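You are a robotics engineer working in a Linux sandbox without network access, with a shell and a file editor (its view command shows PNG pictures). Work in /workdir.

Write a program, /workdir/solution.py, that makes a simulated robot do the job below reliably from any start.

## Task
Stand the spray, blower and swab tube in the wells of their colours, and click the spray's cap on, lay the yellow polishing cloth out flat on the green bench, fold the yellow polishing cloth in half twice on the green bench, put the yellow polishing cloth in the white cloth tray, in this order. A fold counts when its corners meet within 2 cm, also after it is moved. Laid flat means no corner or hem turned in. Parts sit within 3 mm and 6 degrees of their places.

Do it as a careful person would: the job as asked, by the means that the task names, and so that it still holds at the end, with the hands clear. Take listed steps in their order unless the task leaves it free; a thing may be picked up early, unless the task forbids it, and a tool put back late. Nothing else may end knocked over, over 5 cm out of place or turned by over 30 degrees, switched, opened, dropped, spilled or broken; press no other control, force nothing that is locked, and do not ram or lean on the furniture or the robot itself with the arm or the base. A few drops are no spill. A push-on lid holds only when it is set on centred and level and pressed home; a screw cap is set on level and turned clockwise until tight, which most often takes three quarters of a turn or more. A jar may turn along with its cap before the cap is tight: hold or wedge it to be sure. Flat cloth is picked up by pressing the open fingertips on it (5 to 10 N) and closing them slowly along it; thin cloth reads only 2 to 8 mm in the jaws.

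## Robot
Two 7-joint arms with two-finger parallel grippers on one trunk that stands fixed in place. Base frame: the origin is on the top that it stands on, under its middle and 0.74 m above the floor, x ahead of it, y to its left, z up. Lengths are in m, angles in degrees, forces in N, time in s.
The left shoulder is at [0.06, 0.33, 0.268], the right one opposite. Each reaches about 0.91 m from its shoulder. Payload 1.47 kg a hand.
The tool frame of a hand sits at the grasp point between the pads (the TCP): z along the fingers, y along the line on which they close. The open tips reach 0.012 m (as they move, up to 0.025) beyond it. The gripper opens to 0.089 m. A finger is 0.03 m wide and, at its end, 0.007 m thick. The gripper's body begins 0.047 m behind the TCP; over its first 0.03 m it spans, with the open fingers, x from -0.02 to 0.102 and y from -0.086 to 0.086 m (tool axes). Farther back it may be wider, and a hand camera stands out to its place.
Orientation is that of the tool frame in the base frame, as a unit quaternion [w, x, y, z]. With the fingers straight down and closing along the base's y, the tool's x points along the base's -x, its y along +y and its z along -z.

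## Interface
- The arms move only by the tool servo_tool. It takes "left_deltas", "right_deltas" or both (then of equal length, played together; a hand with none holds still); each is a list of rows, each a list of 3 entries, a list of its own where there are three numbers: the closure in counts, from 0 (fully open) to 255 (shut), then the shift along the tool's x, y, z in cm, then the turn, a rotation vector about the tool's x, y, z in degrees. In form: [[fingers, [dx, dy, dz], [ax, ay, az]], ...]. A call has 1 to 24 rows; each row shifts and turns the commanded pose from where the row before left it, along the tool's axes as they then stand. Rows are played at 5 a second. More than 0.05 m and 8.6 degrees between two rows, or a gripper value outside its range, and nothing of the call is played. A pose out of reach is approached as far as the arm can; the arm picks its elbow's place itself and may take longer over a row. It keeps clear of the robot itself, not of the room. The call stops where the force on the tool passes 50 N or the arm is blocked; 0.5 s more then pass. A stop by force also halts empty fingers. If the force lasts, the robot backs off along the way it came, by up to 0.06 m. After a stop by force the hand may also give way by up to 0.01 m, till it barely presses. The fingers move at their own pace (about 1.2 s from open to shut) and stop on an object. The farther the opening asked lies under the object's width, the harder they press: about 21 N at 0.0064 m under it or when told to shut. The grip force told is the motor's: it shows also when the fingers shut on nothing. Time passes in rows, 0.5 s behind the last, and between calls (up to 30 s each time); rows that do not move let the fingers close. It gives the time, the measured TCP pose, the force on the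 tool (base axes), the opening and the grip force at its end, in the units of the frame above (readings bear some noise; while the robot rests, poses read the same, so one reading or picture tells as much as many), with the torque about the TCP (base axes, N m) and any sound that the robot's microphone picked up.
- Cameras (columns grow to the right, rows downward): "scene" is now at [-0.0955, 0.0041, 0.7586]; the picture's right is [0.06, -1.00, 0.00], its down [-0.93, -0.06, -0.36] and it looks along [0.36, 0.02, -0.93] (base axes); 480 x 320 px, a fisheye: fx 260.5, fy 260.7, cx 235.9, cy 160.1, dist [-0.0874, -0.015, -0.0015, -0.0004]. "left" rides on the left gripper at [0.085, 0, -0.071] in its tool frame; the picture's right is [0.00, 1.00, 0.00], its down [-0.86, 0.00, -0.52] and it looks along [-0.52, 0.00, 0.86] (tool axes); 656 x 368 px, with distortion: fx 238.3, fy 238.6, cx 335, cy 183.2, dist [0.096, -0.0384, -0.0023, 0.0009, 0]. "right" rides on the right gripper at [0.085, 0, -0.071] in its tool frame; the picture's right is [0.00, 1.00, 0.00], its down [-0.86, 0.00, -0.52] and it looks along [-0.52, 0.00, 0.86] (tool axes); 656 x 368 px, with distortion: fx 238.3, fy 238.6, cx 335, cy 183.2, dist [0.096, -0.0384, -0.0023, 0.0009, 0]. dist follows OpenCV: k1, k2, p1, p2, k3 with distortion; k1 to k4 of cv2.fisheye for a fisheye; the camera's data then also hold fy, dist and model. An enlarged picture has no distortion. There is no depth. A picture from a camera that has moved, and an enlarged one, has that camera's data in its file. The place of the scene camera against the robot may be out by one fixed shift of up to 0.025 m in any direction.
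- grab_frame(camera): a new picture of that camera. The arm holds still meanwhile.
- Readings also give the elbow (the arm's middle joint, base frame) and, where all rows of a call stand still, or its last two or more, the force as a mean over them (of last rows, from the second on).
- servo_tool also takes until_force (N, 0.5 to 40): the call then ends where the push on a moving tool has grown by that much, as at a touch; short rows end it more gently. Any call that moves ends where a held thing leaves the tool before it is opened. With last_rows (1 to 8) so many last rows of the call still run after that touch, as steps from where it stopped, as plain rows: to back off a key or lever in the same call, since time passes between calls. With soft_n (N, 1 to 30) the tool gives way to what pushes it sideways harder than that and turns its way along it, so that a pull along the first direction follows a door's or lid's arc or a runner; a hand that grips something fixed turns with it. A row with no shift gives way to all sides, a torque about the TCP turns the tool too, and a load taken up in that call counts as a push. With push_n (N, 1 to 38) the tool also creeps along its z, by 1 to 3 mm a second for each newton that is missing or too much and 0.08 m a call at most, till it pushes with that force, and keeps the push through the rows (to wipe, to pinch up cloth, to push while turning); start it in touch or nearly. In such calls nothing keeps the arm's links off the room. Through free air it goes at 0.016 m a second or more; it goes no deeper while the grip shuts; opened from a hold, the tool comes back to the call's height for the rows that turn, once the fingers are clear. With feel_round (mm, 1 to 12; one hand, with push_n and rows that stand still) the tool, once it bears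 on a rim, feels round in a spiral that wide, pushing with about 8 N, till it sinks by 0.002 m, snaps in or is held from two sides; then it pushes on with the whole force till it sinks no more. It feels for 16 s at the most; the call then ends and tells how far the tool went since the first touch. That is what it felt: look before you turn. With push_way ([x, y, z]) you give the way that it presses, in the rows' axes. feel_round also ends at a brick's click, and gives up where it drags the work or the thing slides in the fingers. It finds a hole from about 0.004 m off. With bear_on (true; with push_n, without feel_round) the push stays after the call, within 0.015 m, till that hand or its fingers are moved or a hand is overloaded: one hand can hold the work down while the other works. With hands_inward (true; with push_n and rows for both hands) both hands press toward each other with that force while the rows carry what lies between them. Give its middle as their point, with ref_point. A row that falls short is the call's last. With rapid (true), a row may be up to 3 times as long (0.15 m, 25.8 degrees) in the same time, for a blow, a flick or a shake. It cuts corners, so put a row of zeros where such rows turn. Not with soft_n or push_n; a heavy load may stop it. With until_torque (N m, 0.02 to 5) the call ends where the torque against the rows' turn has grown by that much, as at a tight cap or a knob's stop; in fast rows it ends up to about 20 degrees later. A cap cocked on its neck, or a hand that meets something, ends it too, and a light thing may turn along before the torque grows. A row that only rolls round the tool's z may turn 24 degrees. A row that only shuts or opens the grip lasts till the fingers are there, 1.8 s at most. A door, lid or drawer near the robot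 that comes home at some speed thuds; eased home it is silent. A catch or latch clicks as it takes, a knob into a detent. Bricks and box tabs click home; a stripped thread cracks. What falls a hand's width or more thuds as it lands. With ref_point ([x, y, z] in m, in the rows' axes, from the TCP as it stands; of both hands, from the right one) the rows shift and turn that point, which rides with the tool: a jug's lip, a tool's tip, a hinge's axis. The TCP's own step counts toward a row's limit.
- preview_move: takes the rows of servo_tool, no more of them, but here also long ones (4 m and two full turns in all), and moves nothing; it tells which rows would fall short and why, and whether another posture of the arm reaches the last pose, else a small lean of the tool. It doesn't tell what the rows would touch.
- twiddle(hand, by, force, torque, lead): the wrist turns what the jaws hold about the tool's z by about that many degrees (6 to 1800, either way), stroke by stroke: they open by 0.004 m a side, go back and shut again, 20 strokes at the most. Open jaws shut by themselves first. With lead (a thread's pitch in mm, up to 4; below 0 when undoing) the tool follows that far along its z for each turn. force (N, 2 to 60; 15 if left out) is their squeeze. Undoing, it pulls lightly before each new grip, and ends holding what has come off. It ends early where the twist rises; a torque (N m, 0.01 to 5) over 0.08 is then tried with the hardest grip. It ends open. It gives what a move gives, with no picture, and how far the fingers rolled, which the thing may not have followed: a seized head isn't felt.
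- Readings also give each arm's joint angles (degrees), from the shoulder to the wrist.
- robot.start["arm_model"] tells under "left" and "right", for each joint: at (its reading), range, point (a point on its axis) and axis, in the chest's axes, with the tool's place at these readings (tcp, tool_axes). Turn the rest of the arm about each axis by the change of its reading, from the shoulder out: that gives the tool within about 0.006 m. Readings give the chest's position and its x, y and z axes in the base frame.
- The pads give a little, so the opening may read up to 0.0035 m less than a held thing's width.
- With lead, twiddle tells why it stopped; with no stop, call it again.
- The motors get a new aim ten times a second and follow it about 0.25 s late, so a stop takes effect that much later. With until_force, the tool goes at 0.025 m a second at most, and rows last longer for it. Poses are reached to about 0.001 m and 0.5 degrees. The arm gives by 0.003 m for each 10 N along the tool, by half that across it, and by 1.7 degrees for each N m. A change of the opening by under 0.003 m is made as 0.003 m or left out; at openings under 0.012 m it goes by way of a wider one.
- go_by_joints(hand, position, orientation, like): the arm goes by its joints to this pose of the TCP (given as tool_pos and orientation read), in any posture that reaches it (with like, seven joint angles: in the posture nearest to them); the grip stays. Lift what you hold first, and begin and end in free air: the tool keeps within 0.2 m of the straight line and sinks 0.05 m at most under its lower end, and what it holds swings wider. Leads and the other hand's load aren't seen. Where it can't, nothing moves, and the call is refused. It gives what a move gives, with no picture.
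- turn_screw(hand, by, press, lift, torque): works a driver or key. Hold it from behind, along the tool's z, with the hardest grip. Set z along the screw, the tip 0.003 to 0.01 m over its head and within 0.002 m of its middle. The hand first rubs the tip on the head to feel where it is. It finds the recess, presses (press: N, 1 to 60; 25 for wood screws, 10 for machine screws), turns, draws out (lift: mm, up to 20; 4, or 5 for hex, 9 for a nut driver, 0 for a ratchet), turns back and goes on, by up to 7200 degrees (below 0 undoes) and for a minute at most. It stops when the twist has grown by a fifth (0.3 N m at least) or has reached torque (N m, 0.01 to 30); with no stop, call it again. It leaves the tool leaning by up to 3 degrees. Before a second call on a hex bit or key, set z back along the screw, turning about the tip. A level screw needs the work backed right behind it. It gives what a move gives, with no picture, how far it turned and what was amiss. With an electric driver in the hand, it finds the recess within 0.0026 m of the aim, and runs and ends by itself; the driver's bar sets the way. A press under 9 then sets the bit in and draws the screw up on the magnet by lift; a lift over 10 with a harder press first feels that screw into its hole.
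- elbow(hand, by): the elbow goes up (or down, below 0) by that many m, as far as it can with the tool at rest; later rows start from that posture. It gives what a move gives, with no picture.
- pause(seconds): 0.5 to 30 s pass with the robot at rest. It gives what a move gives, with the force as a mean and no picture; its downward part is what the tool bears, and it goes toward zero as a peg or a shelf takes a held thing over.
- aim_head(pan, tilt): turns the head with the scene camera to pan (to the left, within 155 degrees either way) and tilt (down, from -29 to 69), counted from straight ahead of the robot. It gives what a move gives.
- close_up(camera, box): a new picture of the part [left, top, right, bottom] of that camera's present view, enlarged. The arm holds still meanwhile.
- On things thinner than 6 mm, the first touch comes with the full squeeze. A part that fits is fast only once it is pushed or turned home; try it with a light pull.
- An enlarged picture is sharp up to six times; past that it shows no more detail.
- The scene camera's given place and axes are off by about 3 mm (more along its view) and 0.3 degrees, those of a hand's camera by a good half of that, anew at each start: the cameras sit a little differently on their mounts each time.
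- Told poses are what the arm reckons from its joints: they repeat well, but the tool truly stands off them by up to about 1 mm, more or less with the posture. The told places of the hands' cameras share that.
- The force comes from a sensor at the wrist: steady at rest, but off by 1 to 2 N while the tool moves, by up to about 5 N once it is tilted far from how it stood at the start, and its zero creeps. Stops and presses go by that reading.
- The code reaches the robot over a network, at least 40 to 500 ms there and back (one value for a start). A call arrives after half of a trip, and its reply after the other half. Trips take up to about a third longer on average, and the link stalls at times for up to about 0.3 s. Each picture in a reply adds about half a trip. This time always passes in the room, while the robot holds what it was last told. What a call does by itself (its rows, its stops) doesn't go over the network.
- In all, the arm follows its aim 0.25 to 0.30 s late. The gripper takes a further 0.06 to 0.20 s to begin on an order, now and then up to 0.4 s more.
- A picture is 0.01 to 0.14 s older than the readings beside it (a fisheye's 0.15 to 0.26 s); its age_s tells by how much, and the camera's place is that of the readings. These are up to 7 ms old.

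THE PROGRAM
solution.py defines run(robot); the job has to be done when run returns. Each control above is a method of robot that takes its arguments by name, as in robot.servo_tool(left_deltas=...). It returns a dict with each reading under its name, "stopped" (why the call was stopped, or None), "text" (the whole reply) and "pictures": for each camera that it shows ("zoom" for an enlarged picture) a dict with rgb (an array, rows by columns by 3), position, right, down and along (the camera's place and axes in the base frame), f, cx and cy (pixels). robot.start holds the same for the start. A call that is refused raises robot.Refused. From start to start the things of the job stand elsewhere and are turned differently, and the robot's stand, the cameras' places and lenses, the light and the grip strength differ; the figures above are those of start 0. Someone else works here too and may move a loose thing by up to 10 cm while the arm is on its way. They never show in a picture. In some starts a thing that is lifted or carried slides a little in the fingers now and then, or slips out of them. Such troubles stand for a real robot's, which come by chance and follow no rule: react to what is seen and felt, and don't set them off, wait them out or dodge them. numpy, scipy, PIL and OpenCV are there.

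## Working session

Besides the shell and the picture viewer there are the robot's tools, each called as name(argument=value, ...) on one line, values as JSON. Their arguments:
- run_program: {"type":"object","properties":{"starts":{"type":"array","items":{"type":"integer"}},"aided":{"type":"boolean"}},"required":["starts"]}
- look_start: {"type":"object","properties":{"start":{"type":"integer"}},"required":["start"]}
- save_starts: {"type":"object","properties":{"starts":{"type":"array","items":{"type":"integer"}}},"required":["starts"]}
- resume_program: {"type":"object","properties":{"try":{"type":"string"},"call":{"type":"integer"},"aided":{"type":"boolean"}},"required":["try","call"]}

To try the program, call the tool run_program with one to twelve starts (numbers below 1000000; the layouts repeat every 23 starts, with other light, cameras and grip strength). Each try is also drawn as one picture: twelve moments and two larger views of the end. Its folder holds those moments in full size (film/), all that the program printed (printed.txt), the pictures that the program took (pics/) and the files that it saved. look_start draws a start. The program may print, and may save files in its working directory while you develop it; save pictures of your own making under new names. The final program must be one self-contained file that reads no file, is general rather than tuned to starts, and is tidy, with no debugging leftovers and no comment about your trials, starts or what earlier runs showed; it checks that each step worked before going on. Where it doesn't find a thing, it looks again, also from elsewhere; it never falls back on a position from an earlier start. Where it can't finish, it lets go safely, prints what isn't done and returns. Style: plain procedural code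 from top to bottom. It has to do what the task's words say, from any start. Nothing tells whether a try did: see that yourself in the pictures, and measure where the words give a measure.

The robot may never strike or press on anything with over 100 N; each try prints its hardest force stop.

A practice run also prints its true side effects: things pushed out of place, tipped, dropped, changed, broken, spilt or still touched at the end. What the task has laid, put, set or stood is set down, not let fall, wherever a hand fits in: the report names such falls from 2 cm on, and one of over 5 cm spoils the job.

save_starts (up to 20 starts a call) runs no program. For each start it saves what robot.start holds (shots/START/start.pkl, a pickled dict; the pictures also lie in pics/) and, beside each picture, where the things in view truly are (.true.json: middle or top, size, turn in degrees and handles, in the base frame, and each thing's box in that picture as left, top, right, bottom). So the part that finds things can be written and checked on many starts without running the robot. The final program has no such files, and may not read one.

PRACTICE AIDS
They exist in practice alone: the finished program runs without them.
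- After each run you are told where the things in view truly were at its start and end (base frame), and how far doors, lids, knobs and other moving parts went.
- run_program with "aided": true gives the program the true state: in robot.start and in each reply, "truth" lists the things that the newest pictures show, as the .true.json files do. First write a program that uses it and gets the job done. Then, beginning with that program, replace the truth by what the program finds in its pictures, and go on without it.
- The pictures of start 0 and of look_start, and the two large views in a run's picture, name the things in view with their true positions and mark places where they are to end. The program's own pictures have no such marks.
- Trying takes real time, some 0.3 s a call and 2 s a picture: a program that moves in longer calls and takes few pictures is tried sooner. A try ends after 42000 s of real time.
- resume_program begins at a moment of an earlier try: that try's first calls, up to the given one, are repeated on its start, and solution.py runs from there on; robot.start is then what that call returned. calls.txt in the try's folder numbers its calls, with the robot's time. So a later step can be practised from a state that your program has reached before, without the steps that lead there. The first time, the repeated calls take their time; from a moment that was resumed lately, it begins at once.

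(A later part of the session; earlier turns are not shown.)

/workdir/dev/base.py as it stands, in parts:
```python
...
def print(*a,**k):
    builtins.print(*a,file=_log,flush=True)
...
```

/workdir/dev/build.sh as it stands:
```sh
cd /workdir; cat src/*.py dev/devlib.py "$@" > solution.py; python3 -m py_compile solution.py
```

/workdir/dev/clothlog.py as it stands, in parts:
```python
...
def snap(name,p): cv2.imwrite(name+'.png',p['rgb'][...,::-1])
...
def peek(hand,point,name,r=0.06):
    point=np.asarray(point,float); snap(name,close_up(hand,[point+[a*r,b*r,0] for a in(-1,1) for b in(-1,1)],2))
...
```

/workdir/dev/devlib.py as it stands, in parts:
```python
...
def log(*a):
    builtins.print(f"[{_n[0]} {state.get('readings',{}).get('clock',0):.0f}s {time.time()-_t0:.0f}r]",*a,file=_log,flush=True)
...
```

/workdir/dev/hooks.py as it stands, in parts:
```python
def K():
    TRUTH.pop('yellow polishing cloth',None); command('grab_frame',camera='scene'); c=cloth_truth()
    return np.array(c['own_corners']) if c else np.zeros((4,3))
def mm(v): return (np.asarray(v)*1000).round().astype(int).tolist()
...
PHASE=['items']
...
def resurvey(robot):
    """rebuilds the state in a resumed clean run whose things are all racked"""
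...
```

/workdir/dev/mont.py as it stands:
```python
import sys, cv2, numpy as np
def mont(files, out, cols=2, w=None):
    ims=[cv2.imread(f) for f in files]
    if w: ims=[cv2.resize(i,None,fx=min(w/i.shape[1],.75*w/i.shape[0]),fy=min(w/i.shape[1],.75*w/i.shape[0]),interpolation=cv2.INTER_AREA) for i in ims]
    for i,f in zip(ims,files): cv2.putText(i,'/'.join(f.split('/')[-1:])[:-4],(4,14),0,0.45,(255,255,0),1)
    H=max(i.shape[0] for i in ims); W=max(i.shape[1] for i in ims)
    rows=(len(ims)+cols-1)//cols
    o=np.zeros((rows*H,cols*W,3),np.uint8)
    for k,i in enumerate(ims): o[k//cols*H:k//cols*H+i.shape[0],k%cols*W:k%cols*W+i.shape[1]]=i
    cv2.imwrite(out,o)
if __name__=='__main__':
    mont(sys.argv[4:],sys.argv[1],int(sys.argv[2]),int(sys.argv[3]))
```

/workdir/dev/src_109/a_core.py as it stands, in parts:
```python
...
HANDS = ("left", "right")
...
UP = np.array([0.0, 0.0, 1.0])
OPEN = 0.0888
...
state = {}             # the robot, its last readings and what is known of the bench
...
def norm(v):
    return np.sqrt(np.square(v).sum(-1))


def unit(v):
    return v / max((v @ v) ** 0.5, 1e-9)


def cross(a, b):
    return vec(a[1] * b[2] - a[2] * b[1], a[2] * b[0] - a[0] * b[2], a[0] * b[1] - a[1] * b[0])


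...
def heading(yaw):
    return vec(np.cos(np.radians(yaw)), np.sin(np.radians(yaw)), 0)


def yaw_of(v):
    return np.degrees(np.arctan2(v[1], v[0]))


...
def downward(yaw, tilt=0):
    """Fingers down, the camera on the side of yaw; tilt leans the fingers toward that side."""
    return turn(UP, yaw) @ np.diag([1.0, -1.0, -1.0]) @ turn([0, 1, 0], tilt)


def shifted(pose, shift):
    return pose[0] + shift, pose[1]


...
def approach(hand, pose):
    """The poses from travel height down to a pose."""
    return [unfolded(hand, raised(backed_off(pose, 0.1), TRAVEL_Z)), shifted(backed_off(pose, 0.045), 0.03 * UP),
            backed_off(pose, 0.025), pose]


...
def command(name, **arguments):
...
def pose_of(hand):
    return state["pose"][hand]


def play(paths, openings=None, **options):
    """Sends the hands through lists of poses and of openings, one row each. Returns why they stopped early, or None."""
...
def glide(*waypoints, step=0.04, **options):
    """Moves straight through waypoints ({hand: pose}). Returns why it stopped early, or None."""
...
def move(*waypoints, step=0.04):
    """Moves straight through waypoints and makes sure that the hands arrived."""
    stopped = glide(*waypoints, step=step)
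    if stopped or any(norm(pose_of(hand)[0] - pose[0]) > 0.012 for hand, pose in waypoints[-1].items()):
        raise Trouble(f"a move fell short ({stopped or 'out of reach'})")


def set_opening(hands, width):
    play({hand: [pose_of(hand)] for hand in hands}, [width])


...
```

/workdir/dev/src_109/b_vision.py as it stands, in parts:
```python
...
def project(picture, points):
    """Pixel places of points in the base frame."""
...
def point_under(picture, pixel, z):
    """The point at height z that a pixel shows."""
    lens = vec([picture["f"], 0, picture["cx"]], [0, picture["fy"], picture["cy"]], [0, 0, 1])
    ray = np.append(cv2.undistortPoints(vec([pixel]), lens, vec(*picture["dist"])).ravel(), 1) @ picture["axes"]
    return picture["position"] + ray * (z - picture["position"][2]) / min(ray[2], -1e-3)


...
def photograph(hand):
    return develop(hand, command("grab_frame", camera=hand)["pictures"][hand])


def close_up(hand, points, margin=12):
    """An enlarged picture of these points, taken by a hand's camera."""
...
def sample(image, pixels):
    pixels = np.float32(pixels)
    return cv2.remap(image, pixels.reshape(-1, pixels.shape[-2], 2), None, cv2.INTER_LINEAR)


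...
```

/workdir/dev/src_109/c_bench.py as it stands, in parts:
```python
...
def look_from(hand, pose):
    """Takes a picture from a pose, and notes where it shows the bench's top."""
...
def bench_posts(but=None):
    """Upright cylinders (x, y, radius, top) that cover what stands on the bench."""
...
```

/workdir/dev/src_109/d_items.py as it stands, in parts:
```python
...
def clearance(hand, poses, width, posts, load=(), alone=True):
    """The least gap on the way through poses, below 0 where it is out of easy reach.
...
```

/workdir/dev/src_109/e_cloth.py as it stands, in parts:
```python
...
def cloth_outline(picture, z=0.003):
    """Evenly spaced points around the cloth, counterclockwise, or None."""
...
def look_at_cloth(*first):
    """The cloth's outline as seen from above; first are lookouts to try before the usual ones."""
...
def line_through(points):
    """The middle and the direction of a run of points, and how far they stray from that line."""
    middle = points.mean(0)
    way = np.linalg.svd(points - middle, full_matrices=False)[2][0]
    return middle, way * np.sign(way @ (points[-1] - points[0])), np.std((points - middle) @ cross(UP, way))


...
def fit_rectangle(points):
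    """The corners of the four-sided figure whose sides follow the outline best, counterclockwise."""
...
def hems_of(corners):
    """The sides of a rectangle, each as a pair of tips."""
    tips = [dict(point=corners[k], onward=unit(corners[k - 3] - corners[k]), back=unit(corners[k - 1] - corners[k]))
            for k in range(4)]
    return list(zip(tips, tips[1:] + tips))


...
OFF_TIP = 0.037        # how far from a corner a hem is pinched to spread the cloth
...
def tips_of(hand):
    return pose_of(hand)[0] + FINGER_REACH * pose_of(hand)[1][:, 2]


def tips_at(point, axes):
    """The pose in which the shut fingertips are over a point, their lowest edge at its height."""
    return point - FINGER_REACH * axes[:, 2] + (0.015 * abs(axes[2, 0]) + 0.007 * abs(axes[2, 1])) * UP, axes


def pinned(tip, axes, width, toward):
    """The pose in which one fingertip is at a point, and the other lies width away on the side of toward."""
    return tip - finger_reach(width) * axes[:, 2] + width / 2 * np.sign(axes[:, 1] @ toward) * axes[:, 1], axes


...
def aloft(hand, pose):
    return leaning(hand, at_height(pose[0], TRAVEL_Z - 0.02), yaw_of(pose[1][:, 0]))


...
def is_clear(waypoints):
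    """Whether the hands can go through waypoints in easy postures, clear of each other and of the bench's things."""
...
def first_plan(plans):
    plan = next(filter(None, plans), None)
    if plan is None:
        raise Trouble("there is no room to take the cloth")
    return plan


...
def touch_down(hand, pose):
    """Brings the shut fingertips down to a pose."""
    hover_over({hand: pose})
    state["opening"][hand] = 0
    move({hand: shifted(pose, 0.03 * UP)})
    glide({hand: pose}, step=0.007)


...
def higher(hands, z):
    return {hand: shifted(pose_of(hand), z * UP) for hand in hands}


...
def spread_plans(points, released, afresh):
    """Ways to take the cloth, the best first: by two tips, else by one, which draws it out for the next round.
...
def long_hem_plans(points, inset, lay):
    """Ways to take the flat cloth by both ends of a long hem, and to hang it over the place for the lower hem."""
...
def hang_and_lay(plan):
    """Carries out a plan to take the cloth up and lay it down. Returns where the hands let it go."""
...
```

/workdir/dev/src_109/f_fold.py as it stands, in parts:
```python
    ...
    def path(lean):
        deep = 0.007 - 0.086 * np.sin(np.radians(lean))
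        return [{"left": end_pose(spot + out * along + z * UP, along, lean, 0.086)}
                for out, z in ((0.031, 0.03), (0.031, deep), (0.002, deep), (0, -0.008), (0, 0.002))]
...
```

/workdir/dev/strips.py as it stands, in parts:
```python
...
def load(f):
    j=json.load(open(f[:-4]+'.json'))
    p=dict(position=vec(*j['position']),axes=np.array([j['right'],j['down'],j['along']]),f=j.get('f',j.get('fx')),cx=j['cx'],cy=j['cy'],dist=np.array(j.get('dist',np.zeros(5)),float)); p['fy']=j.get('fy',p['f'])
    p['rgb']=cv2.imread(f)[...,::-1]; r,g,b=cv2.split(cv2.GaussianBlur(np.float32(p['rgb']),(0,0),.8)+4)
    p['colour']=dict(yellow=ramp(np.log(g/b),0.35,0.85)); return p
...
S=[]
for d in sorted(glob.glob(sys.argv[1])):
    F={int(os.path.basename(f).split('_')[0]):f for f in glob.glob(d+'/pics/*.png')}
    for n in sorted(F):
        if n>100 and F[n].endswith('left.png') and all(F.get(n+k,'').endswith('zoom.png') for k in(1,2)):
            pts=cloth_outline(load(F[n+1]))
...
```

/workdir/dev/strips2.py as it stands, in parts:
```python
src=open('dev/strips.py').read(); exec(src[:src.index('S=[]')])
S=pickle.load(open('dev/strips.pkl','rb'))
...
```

View /workdir/out/b.png

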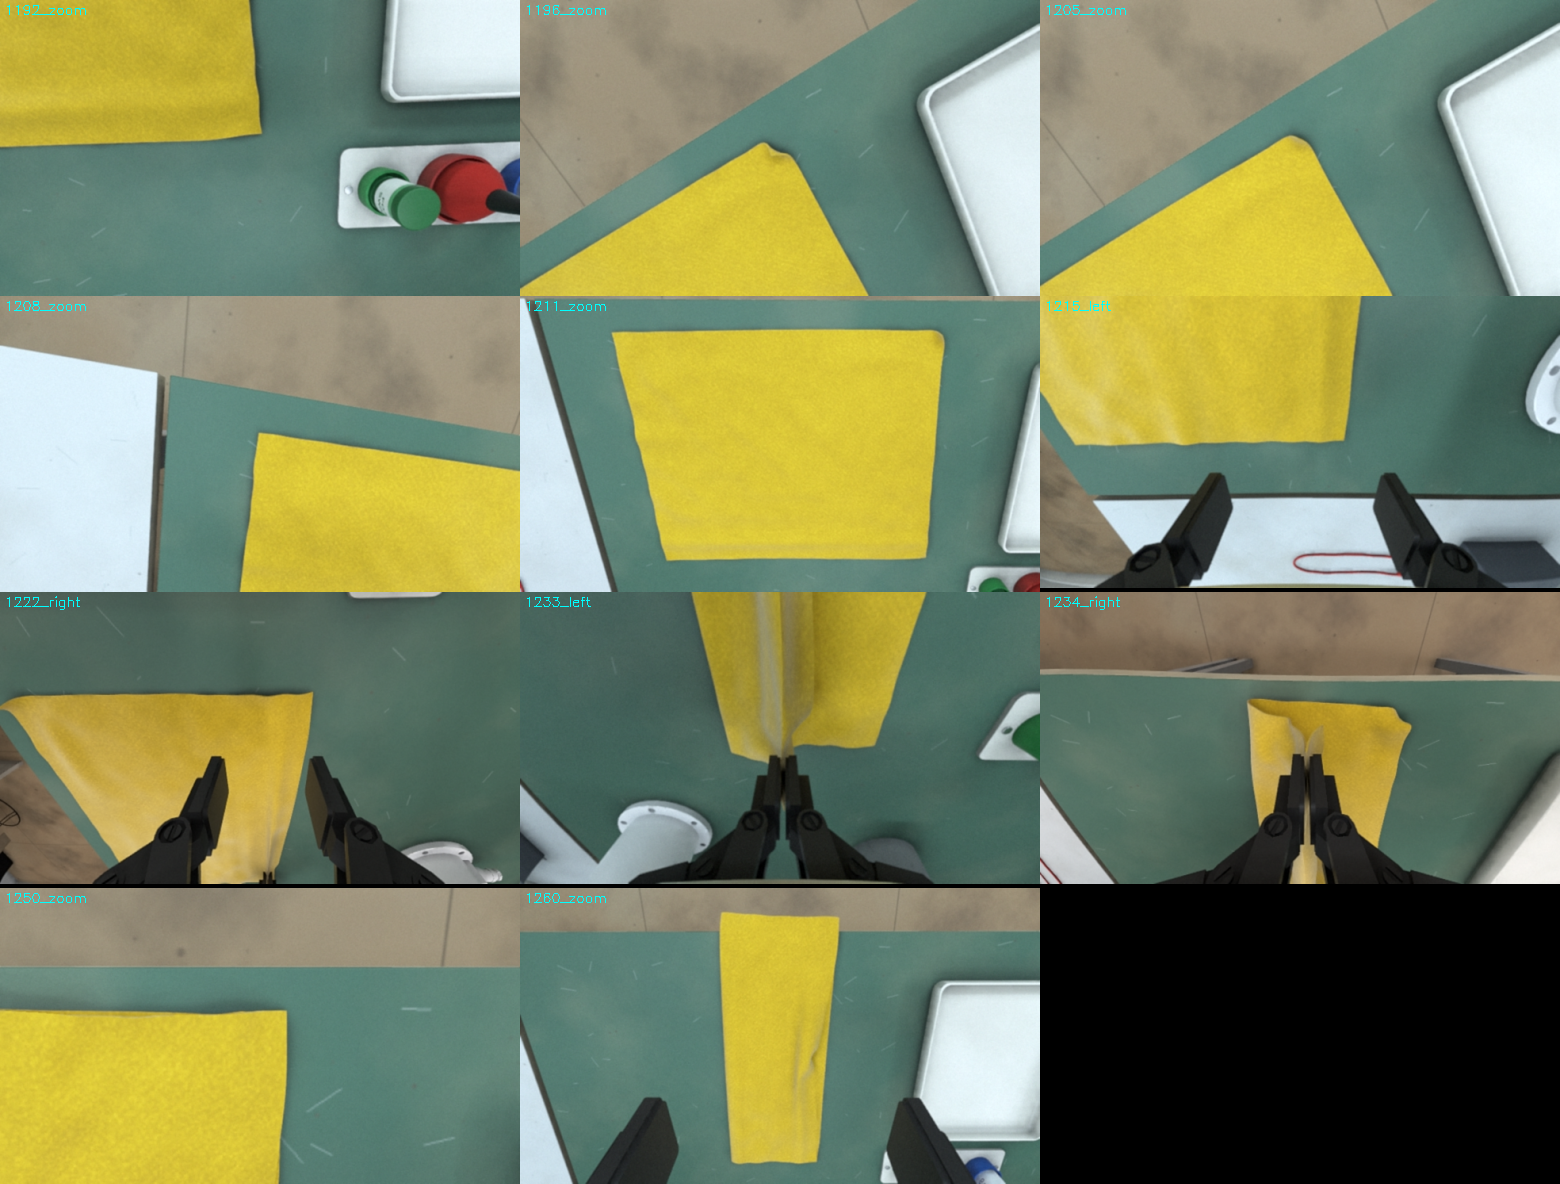

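View /workdir/m.png

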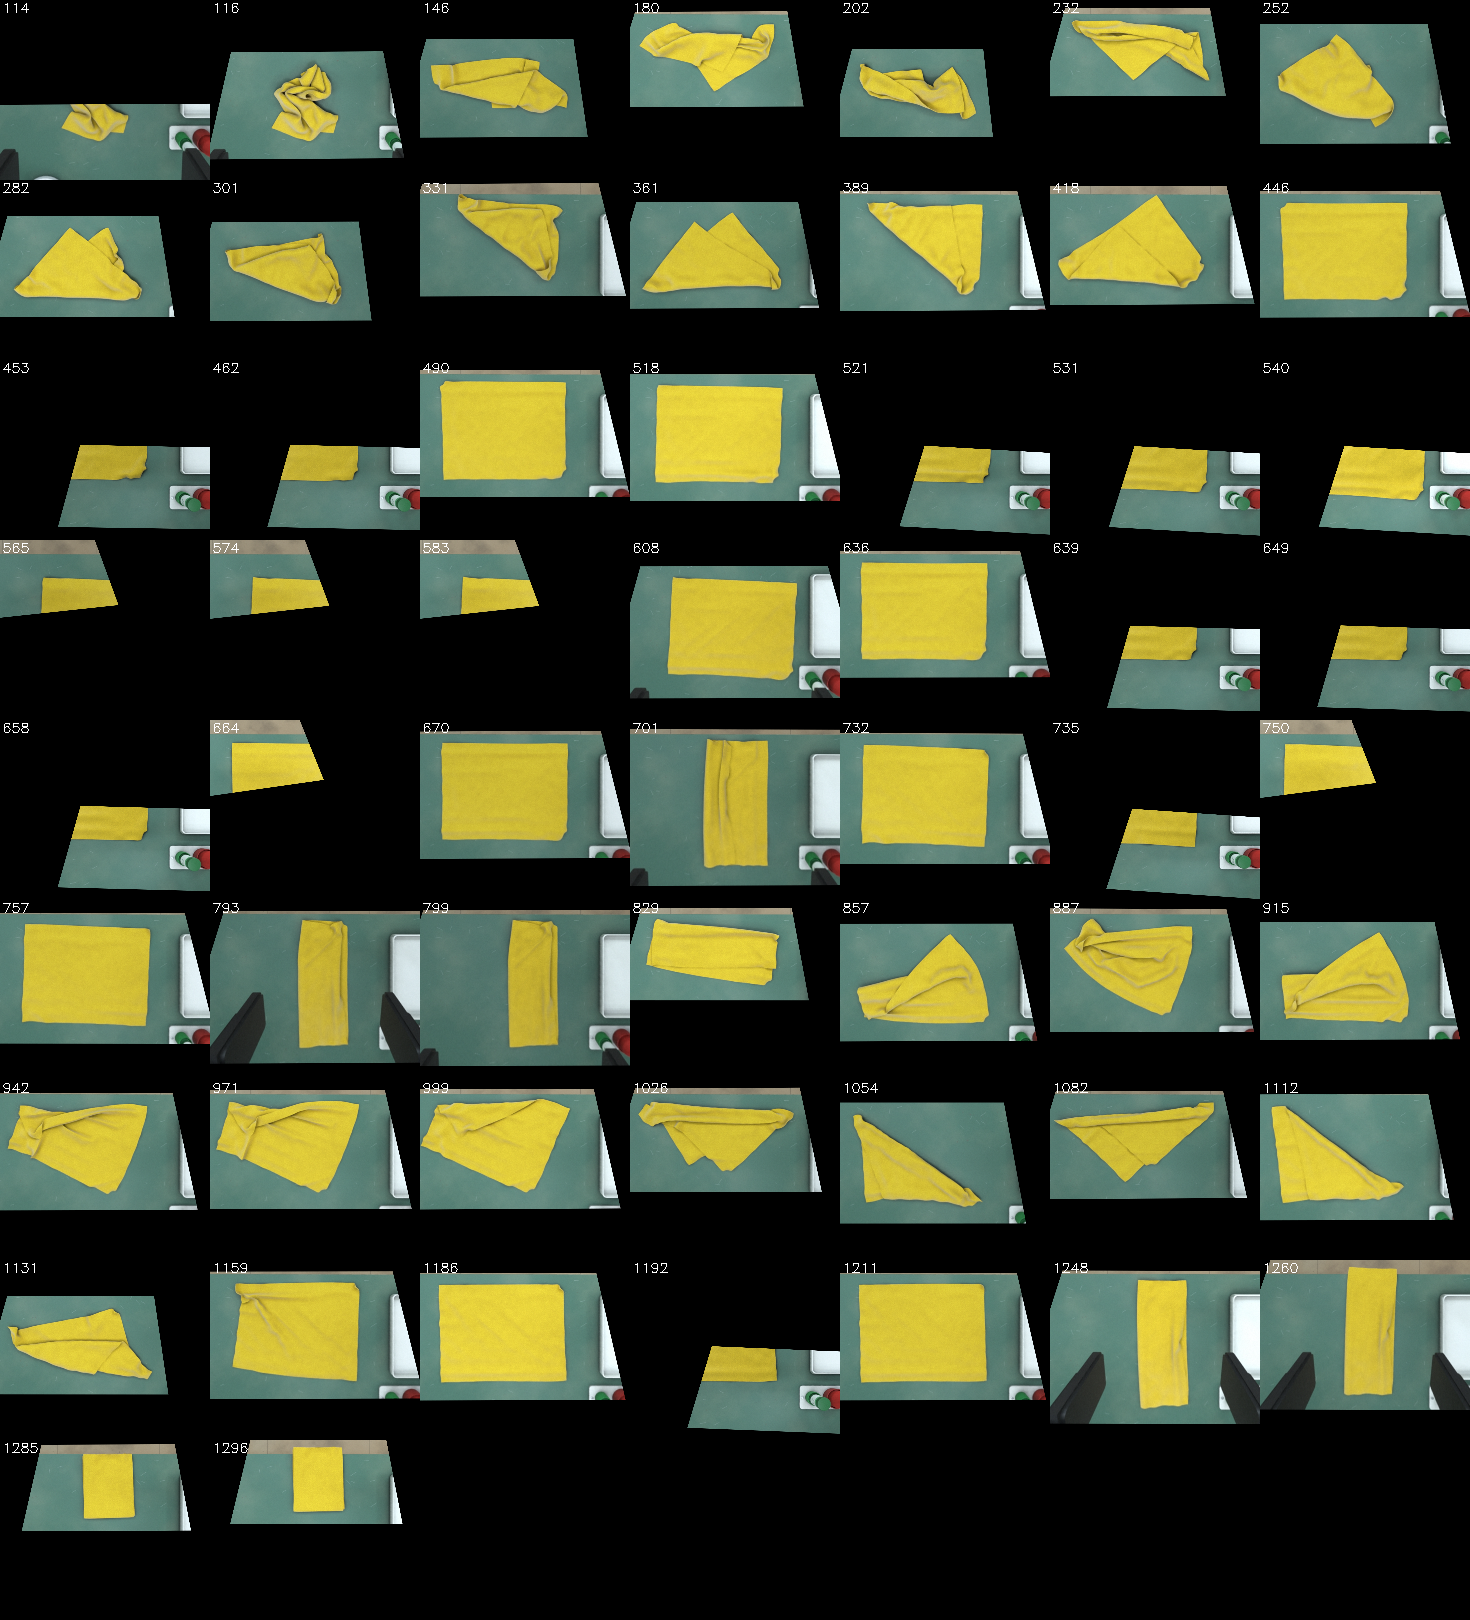

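```bash
cd /workdir && cat > dev/flats.py <<'E'
src=open('dev/strips.py').read(); exec(src[:src.index('S=[]')])
V=[]; S=[]
for d in sorted(sum((glob.glob(a) for a in sys.argv[1:]),[])):
    F={int(os.path.basename(f).split('_')[0]):f for f in glob.glob(d+'/pics/*.png')}; N=sorted(F)
    Z=lambda k:F[N[k]].endswith('zoom.png')
    acc=[k for k in range(20,len(N)-4) if N[k]>130 and Z(k) and not any(Z(k+j) for j in(1,2,3,4)) and N[k+4]-N[k+3]==1 and N[k+2]-N[k+1]>4]
    for k in acc[-1:]:
        pts=cloth_outline(load(F[N[k]])); c=fit_rectangle(pts); got={}
        for j in range(k-2,k-30,-2):
            p=load(F[N[j]]); i=np.argmin(norm(c-point_under(p,np.array(p['rgb'].shape[1::-1])/2,0)))
            got.setdefault(i,(j,p))
            if len(got)==4: break
        for i in range(4):
            if i not in got: V.append(0*V[0]); continue
            j,p=got[i]; u,v=unit(c[i-1]-c[i]),unit(c[i-3]-c[i]); o=cloth_outline(p)
            t=np.arange(-.012,.048,.00064); g=c[i]+t[:,None,None]*u+t[:,None]*v
            im=np.ascontiguousarray(np.uint8(sample(np.float32(p['rgb']),project(p,g)))[...,::-1])
            cv2.putText(im,f"{d[-3:]} {norm(o-c[i]).min()*1000 if o is not None else -1:.0f}",(26,88),0,.42,(0,0,0),1); V.append(im)
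            S.append(dict(run=d[-3:],f=F[N[j]],c=c,i=i))
pickle.dump(S,open('dev/flats.pkl','wb'))
C=16; V+=[0*V[0]]*(-len(V)%C)
cv2.imwrite('m.png',np.vstack([np.hstack(V[i:i+C]) for i in range(0,len(V),C)])); print(len(S))
E
python3 dev/flats.py 'runs/09[147]_start*' 'runs/109_start*'
```

```text
172
```

View /workdir/m.png

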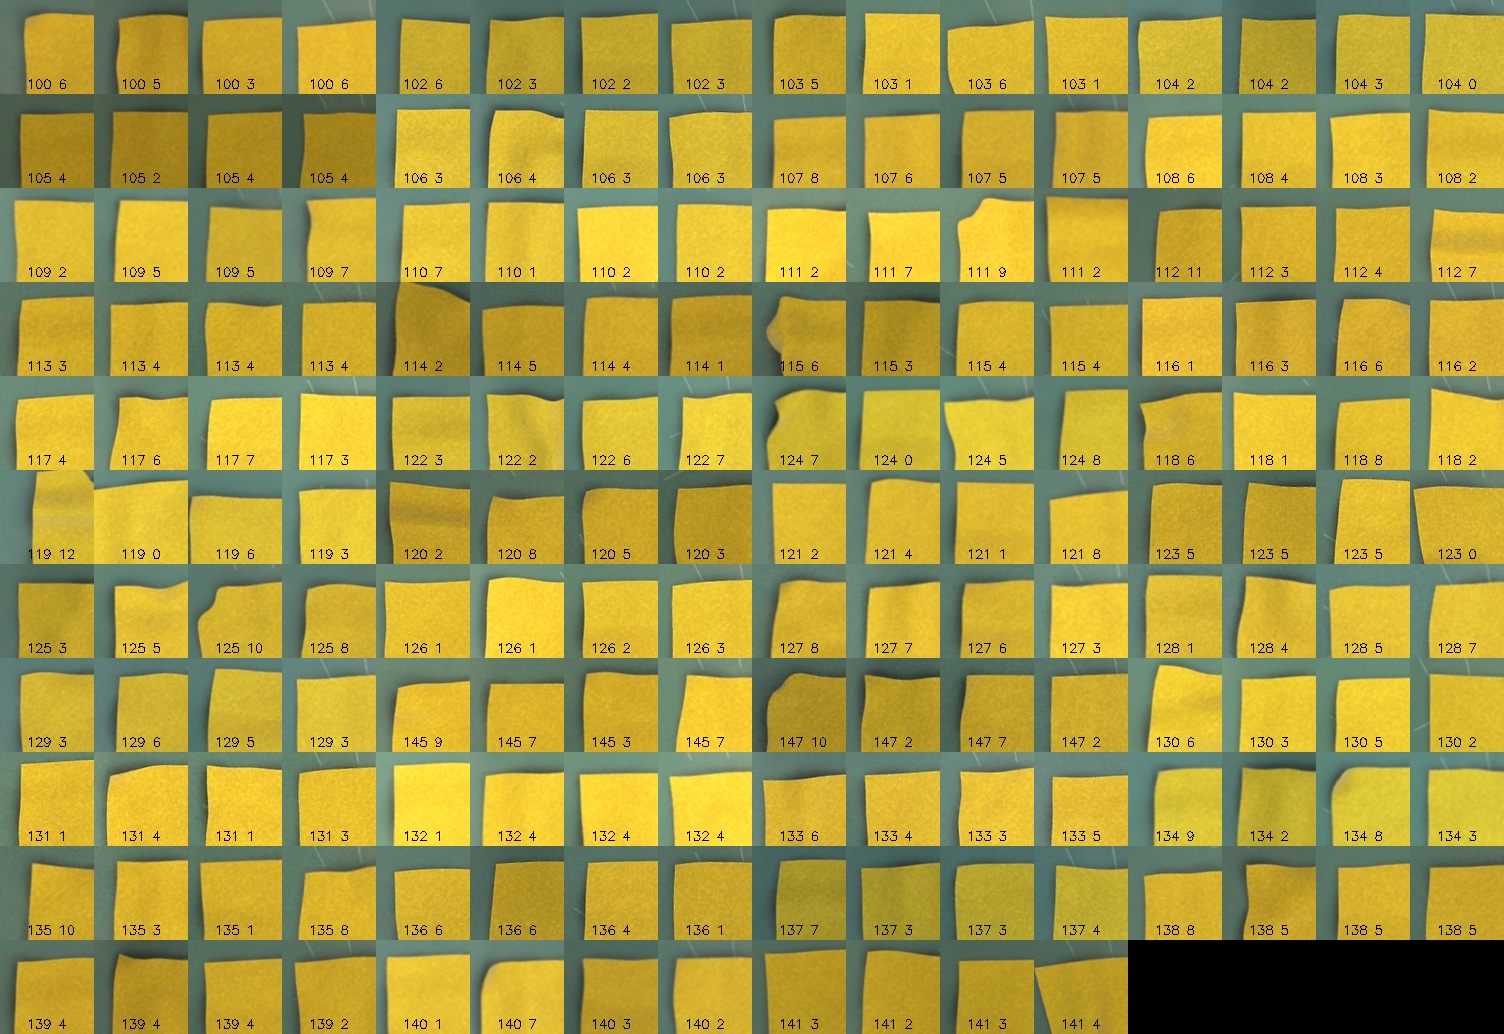

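```bash
cd /workdir && cat > dev/flats2.py <<'E'
src=open('dev/strips.py').read(); exec(src[:src.index('S=[]')])
S=pickle.load(open('dev/flats.pkl','rb')); R=[]
for s in S:
    o=cloth_outline(load(s['f'])); c=s['c'][s['i']]
    if o is None: continue
    k=np.argmin(norm(o-c)); m={}
    for lo,hi in ((8,20),(10,30),(12,40)):
        (a,u,_),(b,v,_)=(line_through(o.take(k+w*np.arange(lo,hi),0,mode='wrap')) for w in(1,-1))
        x=a+u*cross(b-a,v)[2]/cross(u,v)[2]; out=-unit(u+v); near=o[norm(o-c)<.05]
        m[f'x{lo}']=1000*(x@out-(near@out).max())
    for n in (3,4,5,6,8):
        A,B=np.roll(o,-n,0),np.roll(o,n,0); ah,be=A-o,o-B
        bend=np.degrees(np.arctan2(np.cross(be,ah)[:,2],(be*ah).sum(1)))
        m[f'b{n}']=-bend[norm(o-c)<.02].max()
    u,v=unit(s['c'][s['i']-1]-c),unit(s['c'][s['i']-3]-c); out=-unit(u+v); near=o[norm(o-c)<.05]
    for dd in (3,4,6):
        cap=near[near@out>(near@out).max()-dd/1000]; m[f'w{dd}']=1000*np.ptp(cap@cross(UP,out))
    R.append((s,m))
for key in R[0][1]:
    r=sorted(R,key=lambda r:-r[1][key]); print(key,' '.join(f"{s['run']}/{s['i']}:{m[key]:.1f}" for s,m in r[:12]),'med',round(r[len(r)//2][1][key],1))
E
python3 dev/flats2.py
```

```text
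x8 115/0:15.3 147/0:14.0 111/2:10.5 134/2:8.7 140/1:7.7 145/2:6.8 125/2:6.5 120/0:6.2 116/2:6.1 120/2:5.9 147/2:5.7 129/2:5.4 med 2.0
x10 119/0:13.4 125/2:11.5 111/2:9.9 134/2:8.7 131/1:8.5 124/0:8.3 115/0:8.3 147/0:8.3 140/1:8.0 116/2:7.4 120/3:6.6 100/1:6.1 med 2.4
x12 125/2:12.5 131/1:9.6 140/1:8.7 147/0:8.2 124/0:8.2 128/3:7.8 111/2:7.5 134/2:7.4 119/0:7.0 120/3:7.0 123/2:7.0 118/0:6.3 med 2.9
b3 140/1:-31.3 147/0:-34.8 134/2:-36.8 100/0:-39.0 137/2:-40.3 120/2:-43.0 125/2:-43.2 147/2:-43.2 125/3:-43.8 121/1:-44.2 134/0:-44.9 124/0:-45.0 med -61.6
b4 140/1:-33.1 134/2:-41.6 100/0:-44.6 147/0:-44.8 120/2:-45.4 147/2:-49.0 124/0:-49.8 125/2:-50.7 134/0:-51.1 137/2:-51.1 121/1:-51.2 125/3:-51.2 med -68.7
b5 140/1:-34.7 134/2:-42.1 147/0:-48.6 120/2:-50.4 100/0:-50.7 124/0:-53.0 125/2:-53.6 127/0:-54.0 111/2:-55.1 147/2:-55.7 134/0:-57.7 121/1:-57.8 med -73.0
b6 140/1:-38.4 134/2:-40.8 147/0:-48.9 125/2:-54.7 127/0:-55.5 111/2:-56.1 120/2:-56.3 124/0:-56.5 100/0:-56.6 147/2:-61.3 131/1:-62.5 116/2:-62.7 med -75.9
b8 134/2:-44.4 140/1:-47.1 147/0:-47.3 125/2:-50.9 111/2:-56.1 124/0:-62.3 131/1:-62.5 127/0:-64.0 120/2:-64.7 100/0:-65.0 100/2:-68.1 147/2:-68.3 med -78.4
w3 111/2:28.3 147/0:26.8 134/2:22.5 140/1:17.2 124/0:14.5 100/0:13.0 125/2:12.9 120/2:12.8 147/2:12.7 121/1:12.7 127/0:12.3 130/0:11.3 med 8.5
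w4 111/2:31.2 147/0:29.6 125/2:26.2 134/2:24.0 140/1:22.3 120/2:16.3 100/0:16.3 124/0:14.5 147/2:14.3 134/0:14.2 125/3:14.2 131/1:14.1 med 10.7
w6 147/0:33.8 111/2:33.7 125/2:31.1 134/2:28.3 140/1:25.4 127/0:22.5 120/2:20.8 100/0:20.6 124/0:20.6 115/0:19.1 131/1:18.9 147/2:18.7 med 14.2
```

```bash
cd /workdir && cat > dev/callof.py <<'E'
import sys,glob,os
d=sys.argv[1]; N=sorted(int(os.path.basename(f).split('_')[0]) for f in glob.glob(d+'/pics/*.png')); N=[n for n in N if n]
C=[int(l.split()[0]) for l in open(d+'/calls.txt') if 'grab_frame' in l or 'close_up' in l]
print(len(N),len(C),{n:c for n,c in zip(N[::-1],C[::-1]) if str(n) in sys.argv[2:]})
E
python3 dev/callof.py runs/109_start134 446 490 518 670 732 1186; python3 dev/callof.py runs/109_start140 502 527 696 733 1190 1215; sed -n 1,200p dev/devlib.py | cut -c1-200 | head -60; cat dev/e45.py
```

```text
201 201 {1186: 1113, 732: 669, 670: 609, 518: 462, 490: 435, 446: 393}
234 234 {1215: 1144, 1190: 1120, 733: 672, 696: 636, 527: 472, 502: 448}


# ======== dev only
import builtins, pickle, time
np.set_printoptions(precision=4,suppress=True,linewidth=170)
_log=open('log.txt','w'); _t0=time.time(); _n=[0]; TRUTH={}
def log(*a):
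    builtins.print(f"[{_n[0]} {state.get('readings',{}).get('clock',0):.0f}s {time.time()-_t0:.0f}r]",*a,file=_log,flush=True)
def note_truth(r):
    for t in r.get('truth') or []:
        if 'centre' in t: TRUTH[t['name']]=t
        elif t['name']=='green bench': TRUTH['bench']=t
_command=command
def command(name,**kw):
    r=_command(name,**kw); _n[0]+=1; note_truth(r)
    for h in HANDS:
        if h+'_elbow' in r and name not in('grab_frame','close_up') and r[h+'_elbow'][0]<-0.06: log('ELBOW',h,r[h+'_elbow'],r[h+'_joint angles'],r[h+'_tool_pos'])
    if r.get('stopped'): log('STOP',name,r['stopped'][:110].replace('the force on the tool changed by as much as was asked','touch').split(';')[0])
    return r
def boot(robot):
    state.update(robot=robot,pose={},mount={},bench_colour={},things={},done=[],wells=None,tray=None,bench=False,clicked=False,doubts=[],attempts=1); note_truth(robot.start)
    if 'left_tool_pos' not in robot.start: command('pause',seconds=0.5)
    else: take_readings(robot.start)
    state['opening']={h:(0 if reading(h,'width')<0.01 else min(OPEN,reading(h,'width'))) for h in HANDS}
def show(tag,h):
    log(tag,h,reading(h,'tool_pos'),'F',reading(h,'wrist_force'),'w',reading(h,'width'),reading(h,'finger_force'),'J',reading(h,'joint angles'))
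def cloth_truth(): return TRUTH.get('yellow polishing cloth')
def cinfo(tag):
    c=cloth_truth()
    if not c: return None
    k=np.array(c['own_corners']); log(tag,'open',c['lies_open'],'top',c['top_z'],k.tolist(),'sides',norm(k-np.roll(k,-1,0)).round(3)); return k
NAMES={'spray':'cleaner spray','blower':'dust blower','swab tube':'swab tube','cap':'spray cap'}
def short(v):
    if isinstance(v,dict): return '{..}' if 'goal_yaw' not in v else short(tuple(v[k] for k in ('hand','yaw','tilt','goal_yaw')))+('' if v.get('home',1) else short(v['goal']))
    if isinstance(v,np.ndarray): return str(v.round(4).tolist()) if v.size<=4 else '[]'
    if isinstance(v,(tuple,list)): return '('+','.join(short(x) for x in v[:5])+')'
    if isinstance(v,(float,np.floating)): return f'{v:.4g}'
    return str(v)
def trace(*names):
    for n in names:
        def wrapper(*a,_f=globals()[n],_n=n,**k):
            r=_f(*a,**k); log(_n,short(a),'->',short(r)); return r
        globals()[n]=wrapper
def true_place(name):
    t=TRUTH.get(NAMES[name]); return None if t is None else (t['centre'],t['tilt'])
def variant():
    """next line of dev/queue.txt"""
    import fcntl
    with open('/workdir/dev/queue.txt','r+') as f:
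        fcntl.flock(f,fcntl.LOCK_EX); L=f.read().strip().split('\n'); f.seek(0); f.truncate(); f.write('\n'.join(L[1:]))
    log('VARIANT',L[0]); return eval(L[0])
def try_clamp(corners,tag):
    spot, along, oh = far_end(corners)
    def path(lean):
        deep = 0.007 - 0.086 * np.sin(np.radians(lean))
        return [{"left": end_pose(spot + out * along + z * UP, along, lean, 0.086)}
                for out, z in ((0.031, 0.03), (0.031, deep), (0.002, deep), (0, -0.008), (0, 0.002))]
    lean = first_plan(lean for lean in (25, 22, 19, 16) if all(posture("left", way["left"]) for way in path(lean)))
    hover_over(path(lean)[0]); state["opening"]["left"] = 0.086
    move(path(lean)[0]); move(path(lean)[1], step=0.012); side(tag+'a',spot); k=K()
    move(*path(lean)[2:], step=0.005); side(tag+'b',spot); wrench('left',tag)
    widths = np.r_[np.linspace(0.086, 0.036, 5), np.linspace(0.032, 0.012, 6), [0] * 4]
    heights = np.interp(widths, (0.012, 0.034, 0.086), (0.009, 0.004, 0.002))
    play({"left": [end_pose(spot + z * UP, along, lean, width) for z, width in zip(heights, widths)]}, widths)
    w=reading('left','width'); f=reading('left','finger_force'); wrench('left',tag); side(tag+'c',spot); command('pause',seconds=1)
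    log(tag,'lean',lean,'oh',mm(oh),'edge',state['edge'],'spot',mm(spot),'w',w,f,reading('left','width'),reading('left','finger_force'),mm(k))
    move(*end_route(spot, along, ((-0.01, 0.035, 20),)), step=0.02); side(tag+'d',spot+.015*UP)
    move(*end_route(spot, along, ((-0.045, 0.07, 15),)), step=0.02); left_at_edge(corners); gaps('up'); log('w',reading('left','width'))
    move(*end_route(spot, along, ((-0.01, 0.035, 20), (0, 0.006, 25))), step=0.015)
    let_go(['left'],along)
def run(robot):
    resurvey(robot); PHASE[0]='stow'
    state["attempts"]=0; watch(); WATCH[0]=True
    corners=look_at_folded(4); state["edge"]=bench_edge(photograph("left"), corners[1][1])
    global OVERHANG,IN_JAWS
    for i,IN_JAWS in enumerate((.017,.023,.017,.021)):
        OVERHANG=IN_JAWS+.008
        for _ in range(2):
            short=OVERHANG-far_end(corners)[2]
            if abs(short)>.004: slide(corners,short+.001,CLOTH[0]/4); corners=look_at_folded(4)
        try_clamp(corners,f'c{i}')
        slide(corners,-.035,CLOTH[0]/4); corners=look_at_folded(4)
```

```bash
cd /workdir && cat > dev/e48.py <<'E'
def worst():
    pts=look_at_cloth(); tips=[t for t,_ in hems_of(fit_rectangle(pts))]
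    t=max(tips,key=lambda t:norm(pts-t['point']).min()); k=K(); i=np.argmin(norm(k-t['point']))
    log('WORST',mm(t['point']),'short',mm(norm(pts-t['point']).min()),'true',i,mm(k[i]-t['point']*[1,1,0])); return t
def closeviews(tip,tag):
    out=-unit(tip['onward']+tip['back']); c=tip['point']-.015*out; n=0
    for yaw,tilt in ((yaw_of(out),-45),(yaw_of(out)+70,-40),(yaw_of(out)-70,-40),(yaw_of(out)+110,-25),(yaw_of(out),-20),(yaw_of(out)+70,10),(yaw_of(out),10)):
        for h in HANDS:
            R=downward(yaw,tilt); pose=(c+.025*heading(yaw)*(1 if tilt<0 else -1.5)+.045*UP,R)
            if n<4 and clearance(h,approach(h,pose),OPEN,bench_posts())>.004:
                look_from(h,approach(h,pose)[0]); move({h:pose}); photograph(h); snap(f'{tag}{n}',close_up(h,[c+[a*.025,b*.025,0] for a in(-1,1) for b in(-1,1)],0)); n+=1; break
def run(robot):
    resurvey(robot); PHASE[0]='spread'
    closeviews(worst(),'a')
E
sh dev/build.sh dev/clothlog.py dev/hooks.py dev/e48.py
```

```text
(no output)
```

resume_program(try="109_start134", call=435, aided=true)

```text
start 134: the program ran to its end; ended at 1024 s after 44 calls; force stops 0; side effects: none; picture: runs/110_start134/film.png
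truly, at the start (base frame, m): cleaner spray middle [0.1, -0.163, 0.055], turned -161.0 degrees; dust blower middle [0.336, -0.329, 0.063], turned -29.0 degrees; swab tube middle [0.531, -0.327, 0.045], turned -180.0 degrees; yellow polishing cloth middle [0.355, 0.182, 0.015], its own corners [[0.393, 0.137, 0.001], [0.463, 0.152, 0.015], [0.268, 0.284, 0.002], [0.252, 0.098, 0.001]], 27% lying open; green bench top [0.21, 0.05, 0.0], turned 90.0 degrees; white cloth tray top [0.43, -0.17, 0.004], turned 90.0 degrees; white cloth tray middle [0.43, -0.17, 0.013], turned 90.0 degrees
truly, at the end (base frame, m): cleaner spray middle [0.24, -0.199, 0.06], turned -162.0 degrees; dust blower middle [0.241, -0.135, 0.068], turned -29.0 degrees; swab tube middle [0.239, -0.075, 0.05], turned -150.0 degrees; spray cap middle [0.24, -0.199, 0.106], turned -66.0 degrees; yellow polishing cloth middle [0.441, 0.217, 0.002], its own corners [[0.293, 0.396, 0.002], [0.576, 0.393, 0.001], [0.585, 0.031, 0.001], [0.312, 0.054, 0.001]], 97% lying open; green bench top [0.21, 0.05, 0.0], turned 90.0 degrees; white cloth tray top [0.43, -0.17, 0.004], turned 90.0 degrees; white cloth tray middle [0.43, -0.17, 0.013], turned 90.0 degrees
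```

```bash
cd /workdir; cut -c1-220 runs/110_start134/log.txt; python3 dev/mont.py m.png 2 656 runs/110_start134/a?.png
```

```text
[13 978s 2439r] free [ 0.13   0.605 -0.039  0.49 ] [ 0.001   0.002  -0.0009]
[16 982s 2442r] shape [364, 288, 372, 294] 15 open 0.97 [[294, 398], [297, 34], [585, 34], [588, 406]] miss [2, 15, 2, 10] off [2, 25, 3, 18]
[17 982s 2442r] WORST [297, 34, 0] short 15 true 3 [15, 20, 1]
```

View /workdir/m.png

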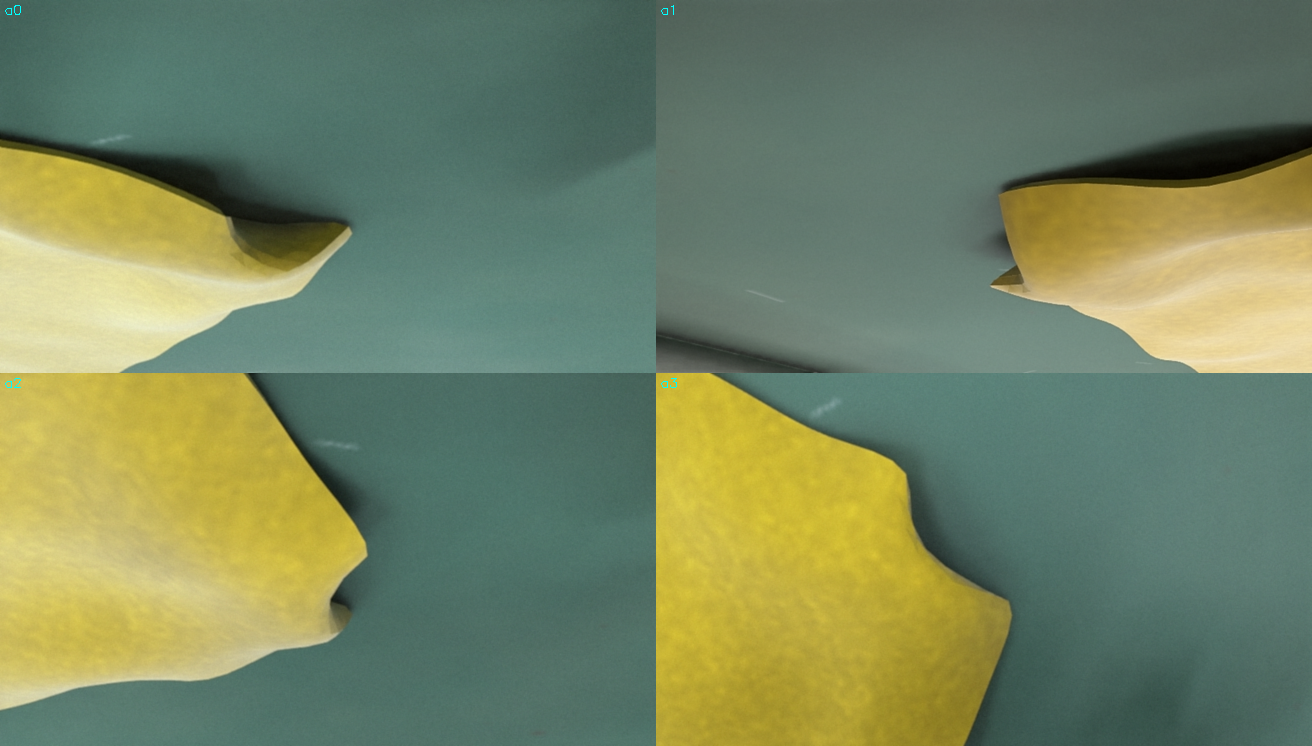

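```bash
cd /workdir; cat > dev/e49.py <<'E'
def ears(tag):
    pts=look_at_cloth(); tips=[t for t,_ in hems_of(fit_rectangle(pts))]; k=K(); R={}
    for t in tips:
        i=int(np.argmin(norm(k-t['point']))); R[i]=t
    log(tag,{i:rel3(t,k[i]) for i,t in sorted(R.items())}); return pts,R
def rel3(t,p): d=p-t['point']*[1,1,0]; return mm([d@t['onward'],d@t['back'],d[2]])
def stroke(tip,i,force=5,hold=0,depth=.046):
    out=-unit(tip['onward']+tip['back'])
    for hand, own in itertools.product(HANDS, (90, -90)):
        pose = tips_at(tip["point"] - depth * out + 0.004 * UP, downward(yaw_of(out) + own))
        if is_clear([{hand: shifted(pose, depth * out)}, {hand: pose}, {hand: aloft(hand, pose)}]):
            if norm(pose_of(hand)[0]-pose[0])<.08: state['opening'][hand]=0; set_opening([hand],0); move({hand:shifted(pose,.03*UP)}); glide({hand:pose},step=.007)
            else: touch_down(hand, pose)
            w=depth-.008; widths=np.r_[[0]*3,np.linspace(.012,w,9),[w]*2]; tips,axes=tips_of(hand),pose_of(hand)[1]
            play({hand:[pinned(tips,axes,x,out) for x in widths]},widths,push_n=5,bear_on=True); a=rel3(tip,K()[i])
            if force>5: play({hand:[pose_of(hand)]*8},push_n=force,bear_on=True)
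            if hold: command('pause',seconds=hold)
            glide(higher([hand],.035),step=.01); b=rel3(tip,K()[i]); command('pause',seconds=4)
            log('STROKED',i,force,hold,'under finger',a,'released',b,'later',rel3(tip,K()[i])); peek(hand,tip['point']-.015*out,f's{_n[0]}',.025); return
def run(robot):
    resurvey(robot); PHASE[0]='spread'
    pts,R=ears('first')
    rel=hang_and_lay(first_plan(long_hem_plans(pts,OFF_TIP,turning_over)))
    hang_and_lay(first_plan(spread_plans(look_at_cloth(),rel,False)))
    pts,R=ears('turned'); closeviews(R[3],'a')
    stroke(R[3],3); stroke(R[3],3,5,8); stroke(R[3],3,25,0); stroke(R[3],3,25,8)
    pts,R=ears('stroked')
    hang_and_lay(first_plan(spread_plans(pts,[],False))); ears('relaid')
E
sh dev/build.sh dev/clothlog.py dev/hooks.py dev/e48.py dev/e49.py
```

```text
(no output)
```

resume_program(try="109_start134", call=435, aided=true)

```text
start 134: the program ran to its end; ended at 1300 s after 171 calls; force stops 0; side effects: none; picture: runs/111_start134/film.png
truly, at the start (base frame, m): cleaner spray middle [0.1, -0.163, 0.055], turned -161.0 degrees; dust blower middle [0.336, -0.329, 0.063], turned -29.0 degrees; swab tube middle [0.531, -0.327, 0.045], turned -180.0 degrees; yellow polishing cloth middle [0.355, 0.182, 0.015], its own corners [[0.393, 0.137, 0.001], [0.463, 0.152, 0.015], [0.268, 0.284, 0.002], [0.252, 0.098, 0.001]], 27% lying open; green bench top [0.21, 0.05, 0.0], turned 90.0 degrees; white cloth tray top [0.43, -0.17, 0.004], turned 90.0 degrees; white cloth tray middle [0.43, -0.17, 0.013], turned 90.0 degrees
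truly, at the end (base frame, m): cleaner spray middle [0.24, -0.199, 0.06], turned -162.0 degrees; dust blower middle [0.241, -0.135, 0.068], turned -29.0 degrees; swab tube middle [0.239, -0.075, 0.05], turned -150.0 degrees; spray cap middle [0.24, -0.199, 0.106], turned -66.0 degrees; yellow polishing cloth middle [0.432, 0.225, 0.002], its own corners [[0.299, 0.035, 0.007], [0.572, 0.057, 0.014], [0.572, 0.413, 0.009], [0.293, 0.393, 0.019]], 96% lying open; green bench top [0.21, 0.05, 0.0], turned 90.0 degrees; white cloth tray top [0.43, -0.17, 0.004], turned 90.0 degrees; white cloth tray middle [0.43, -0.17, 0.013], turned 90.0 degrees
```

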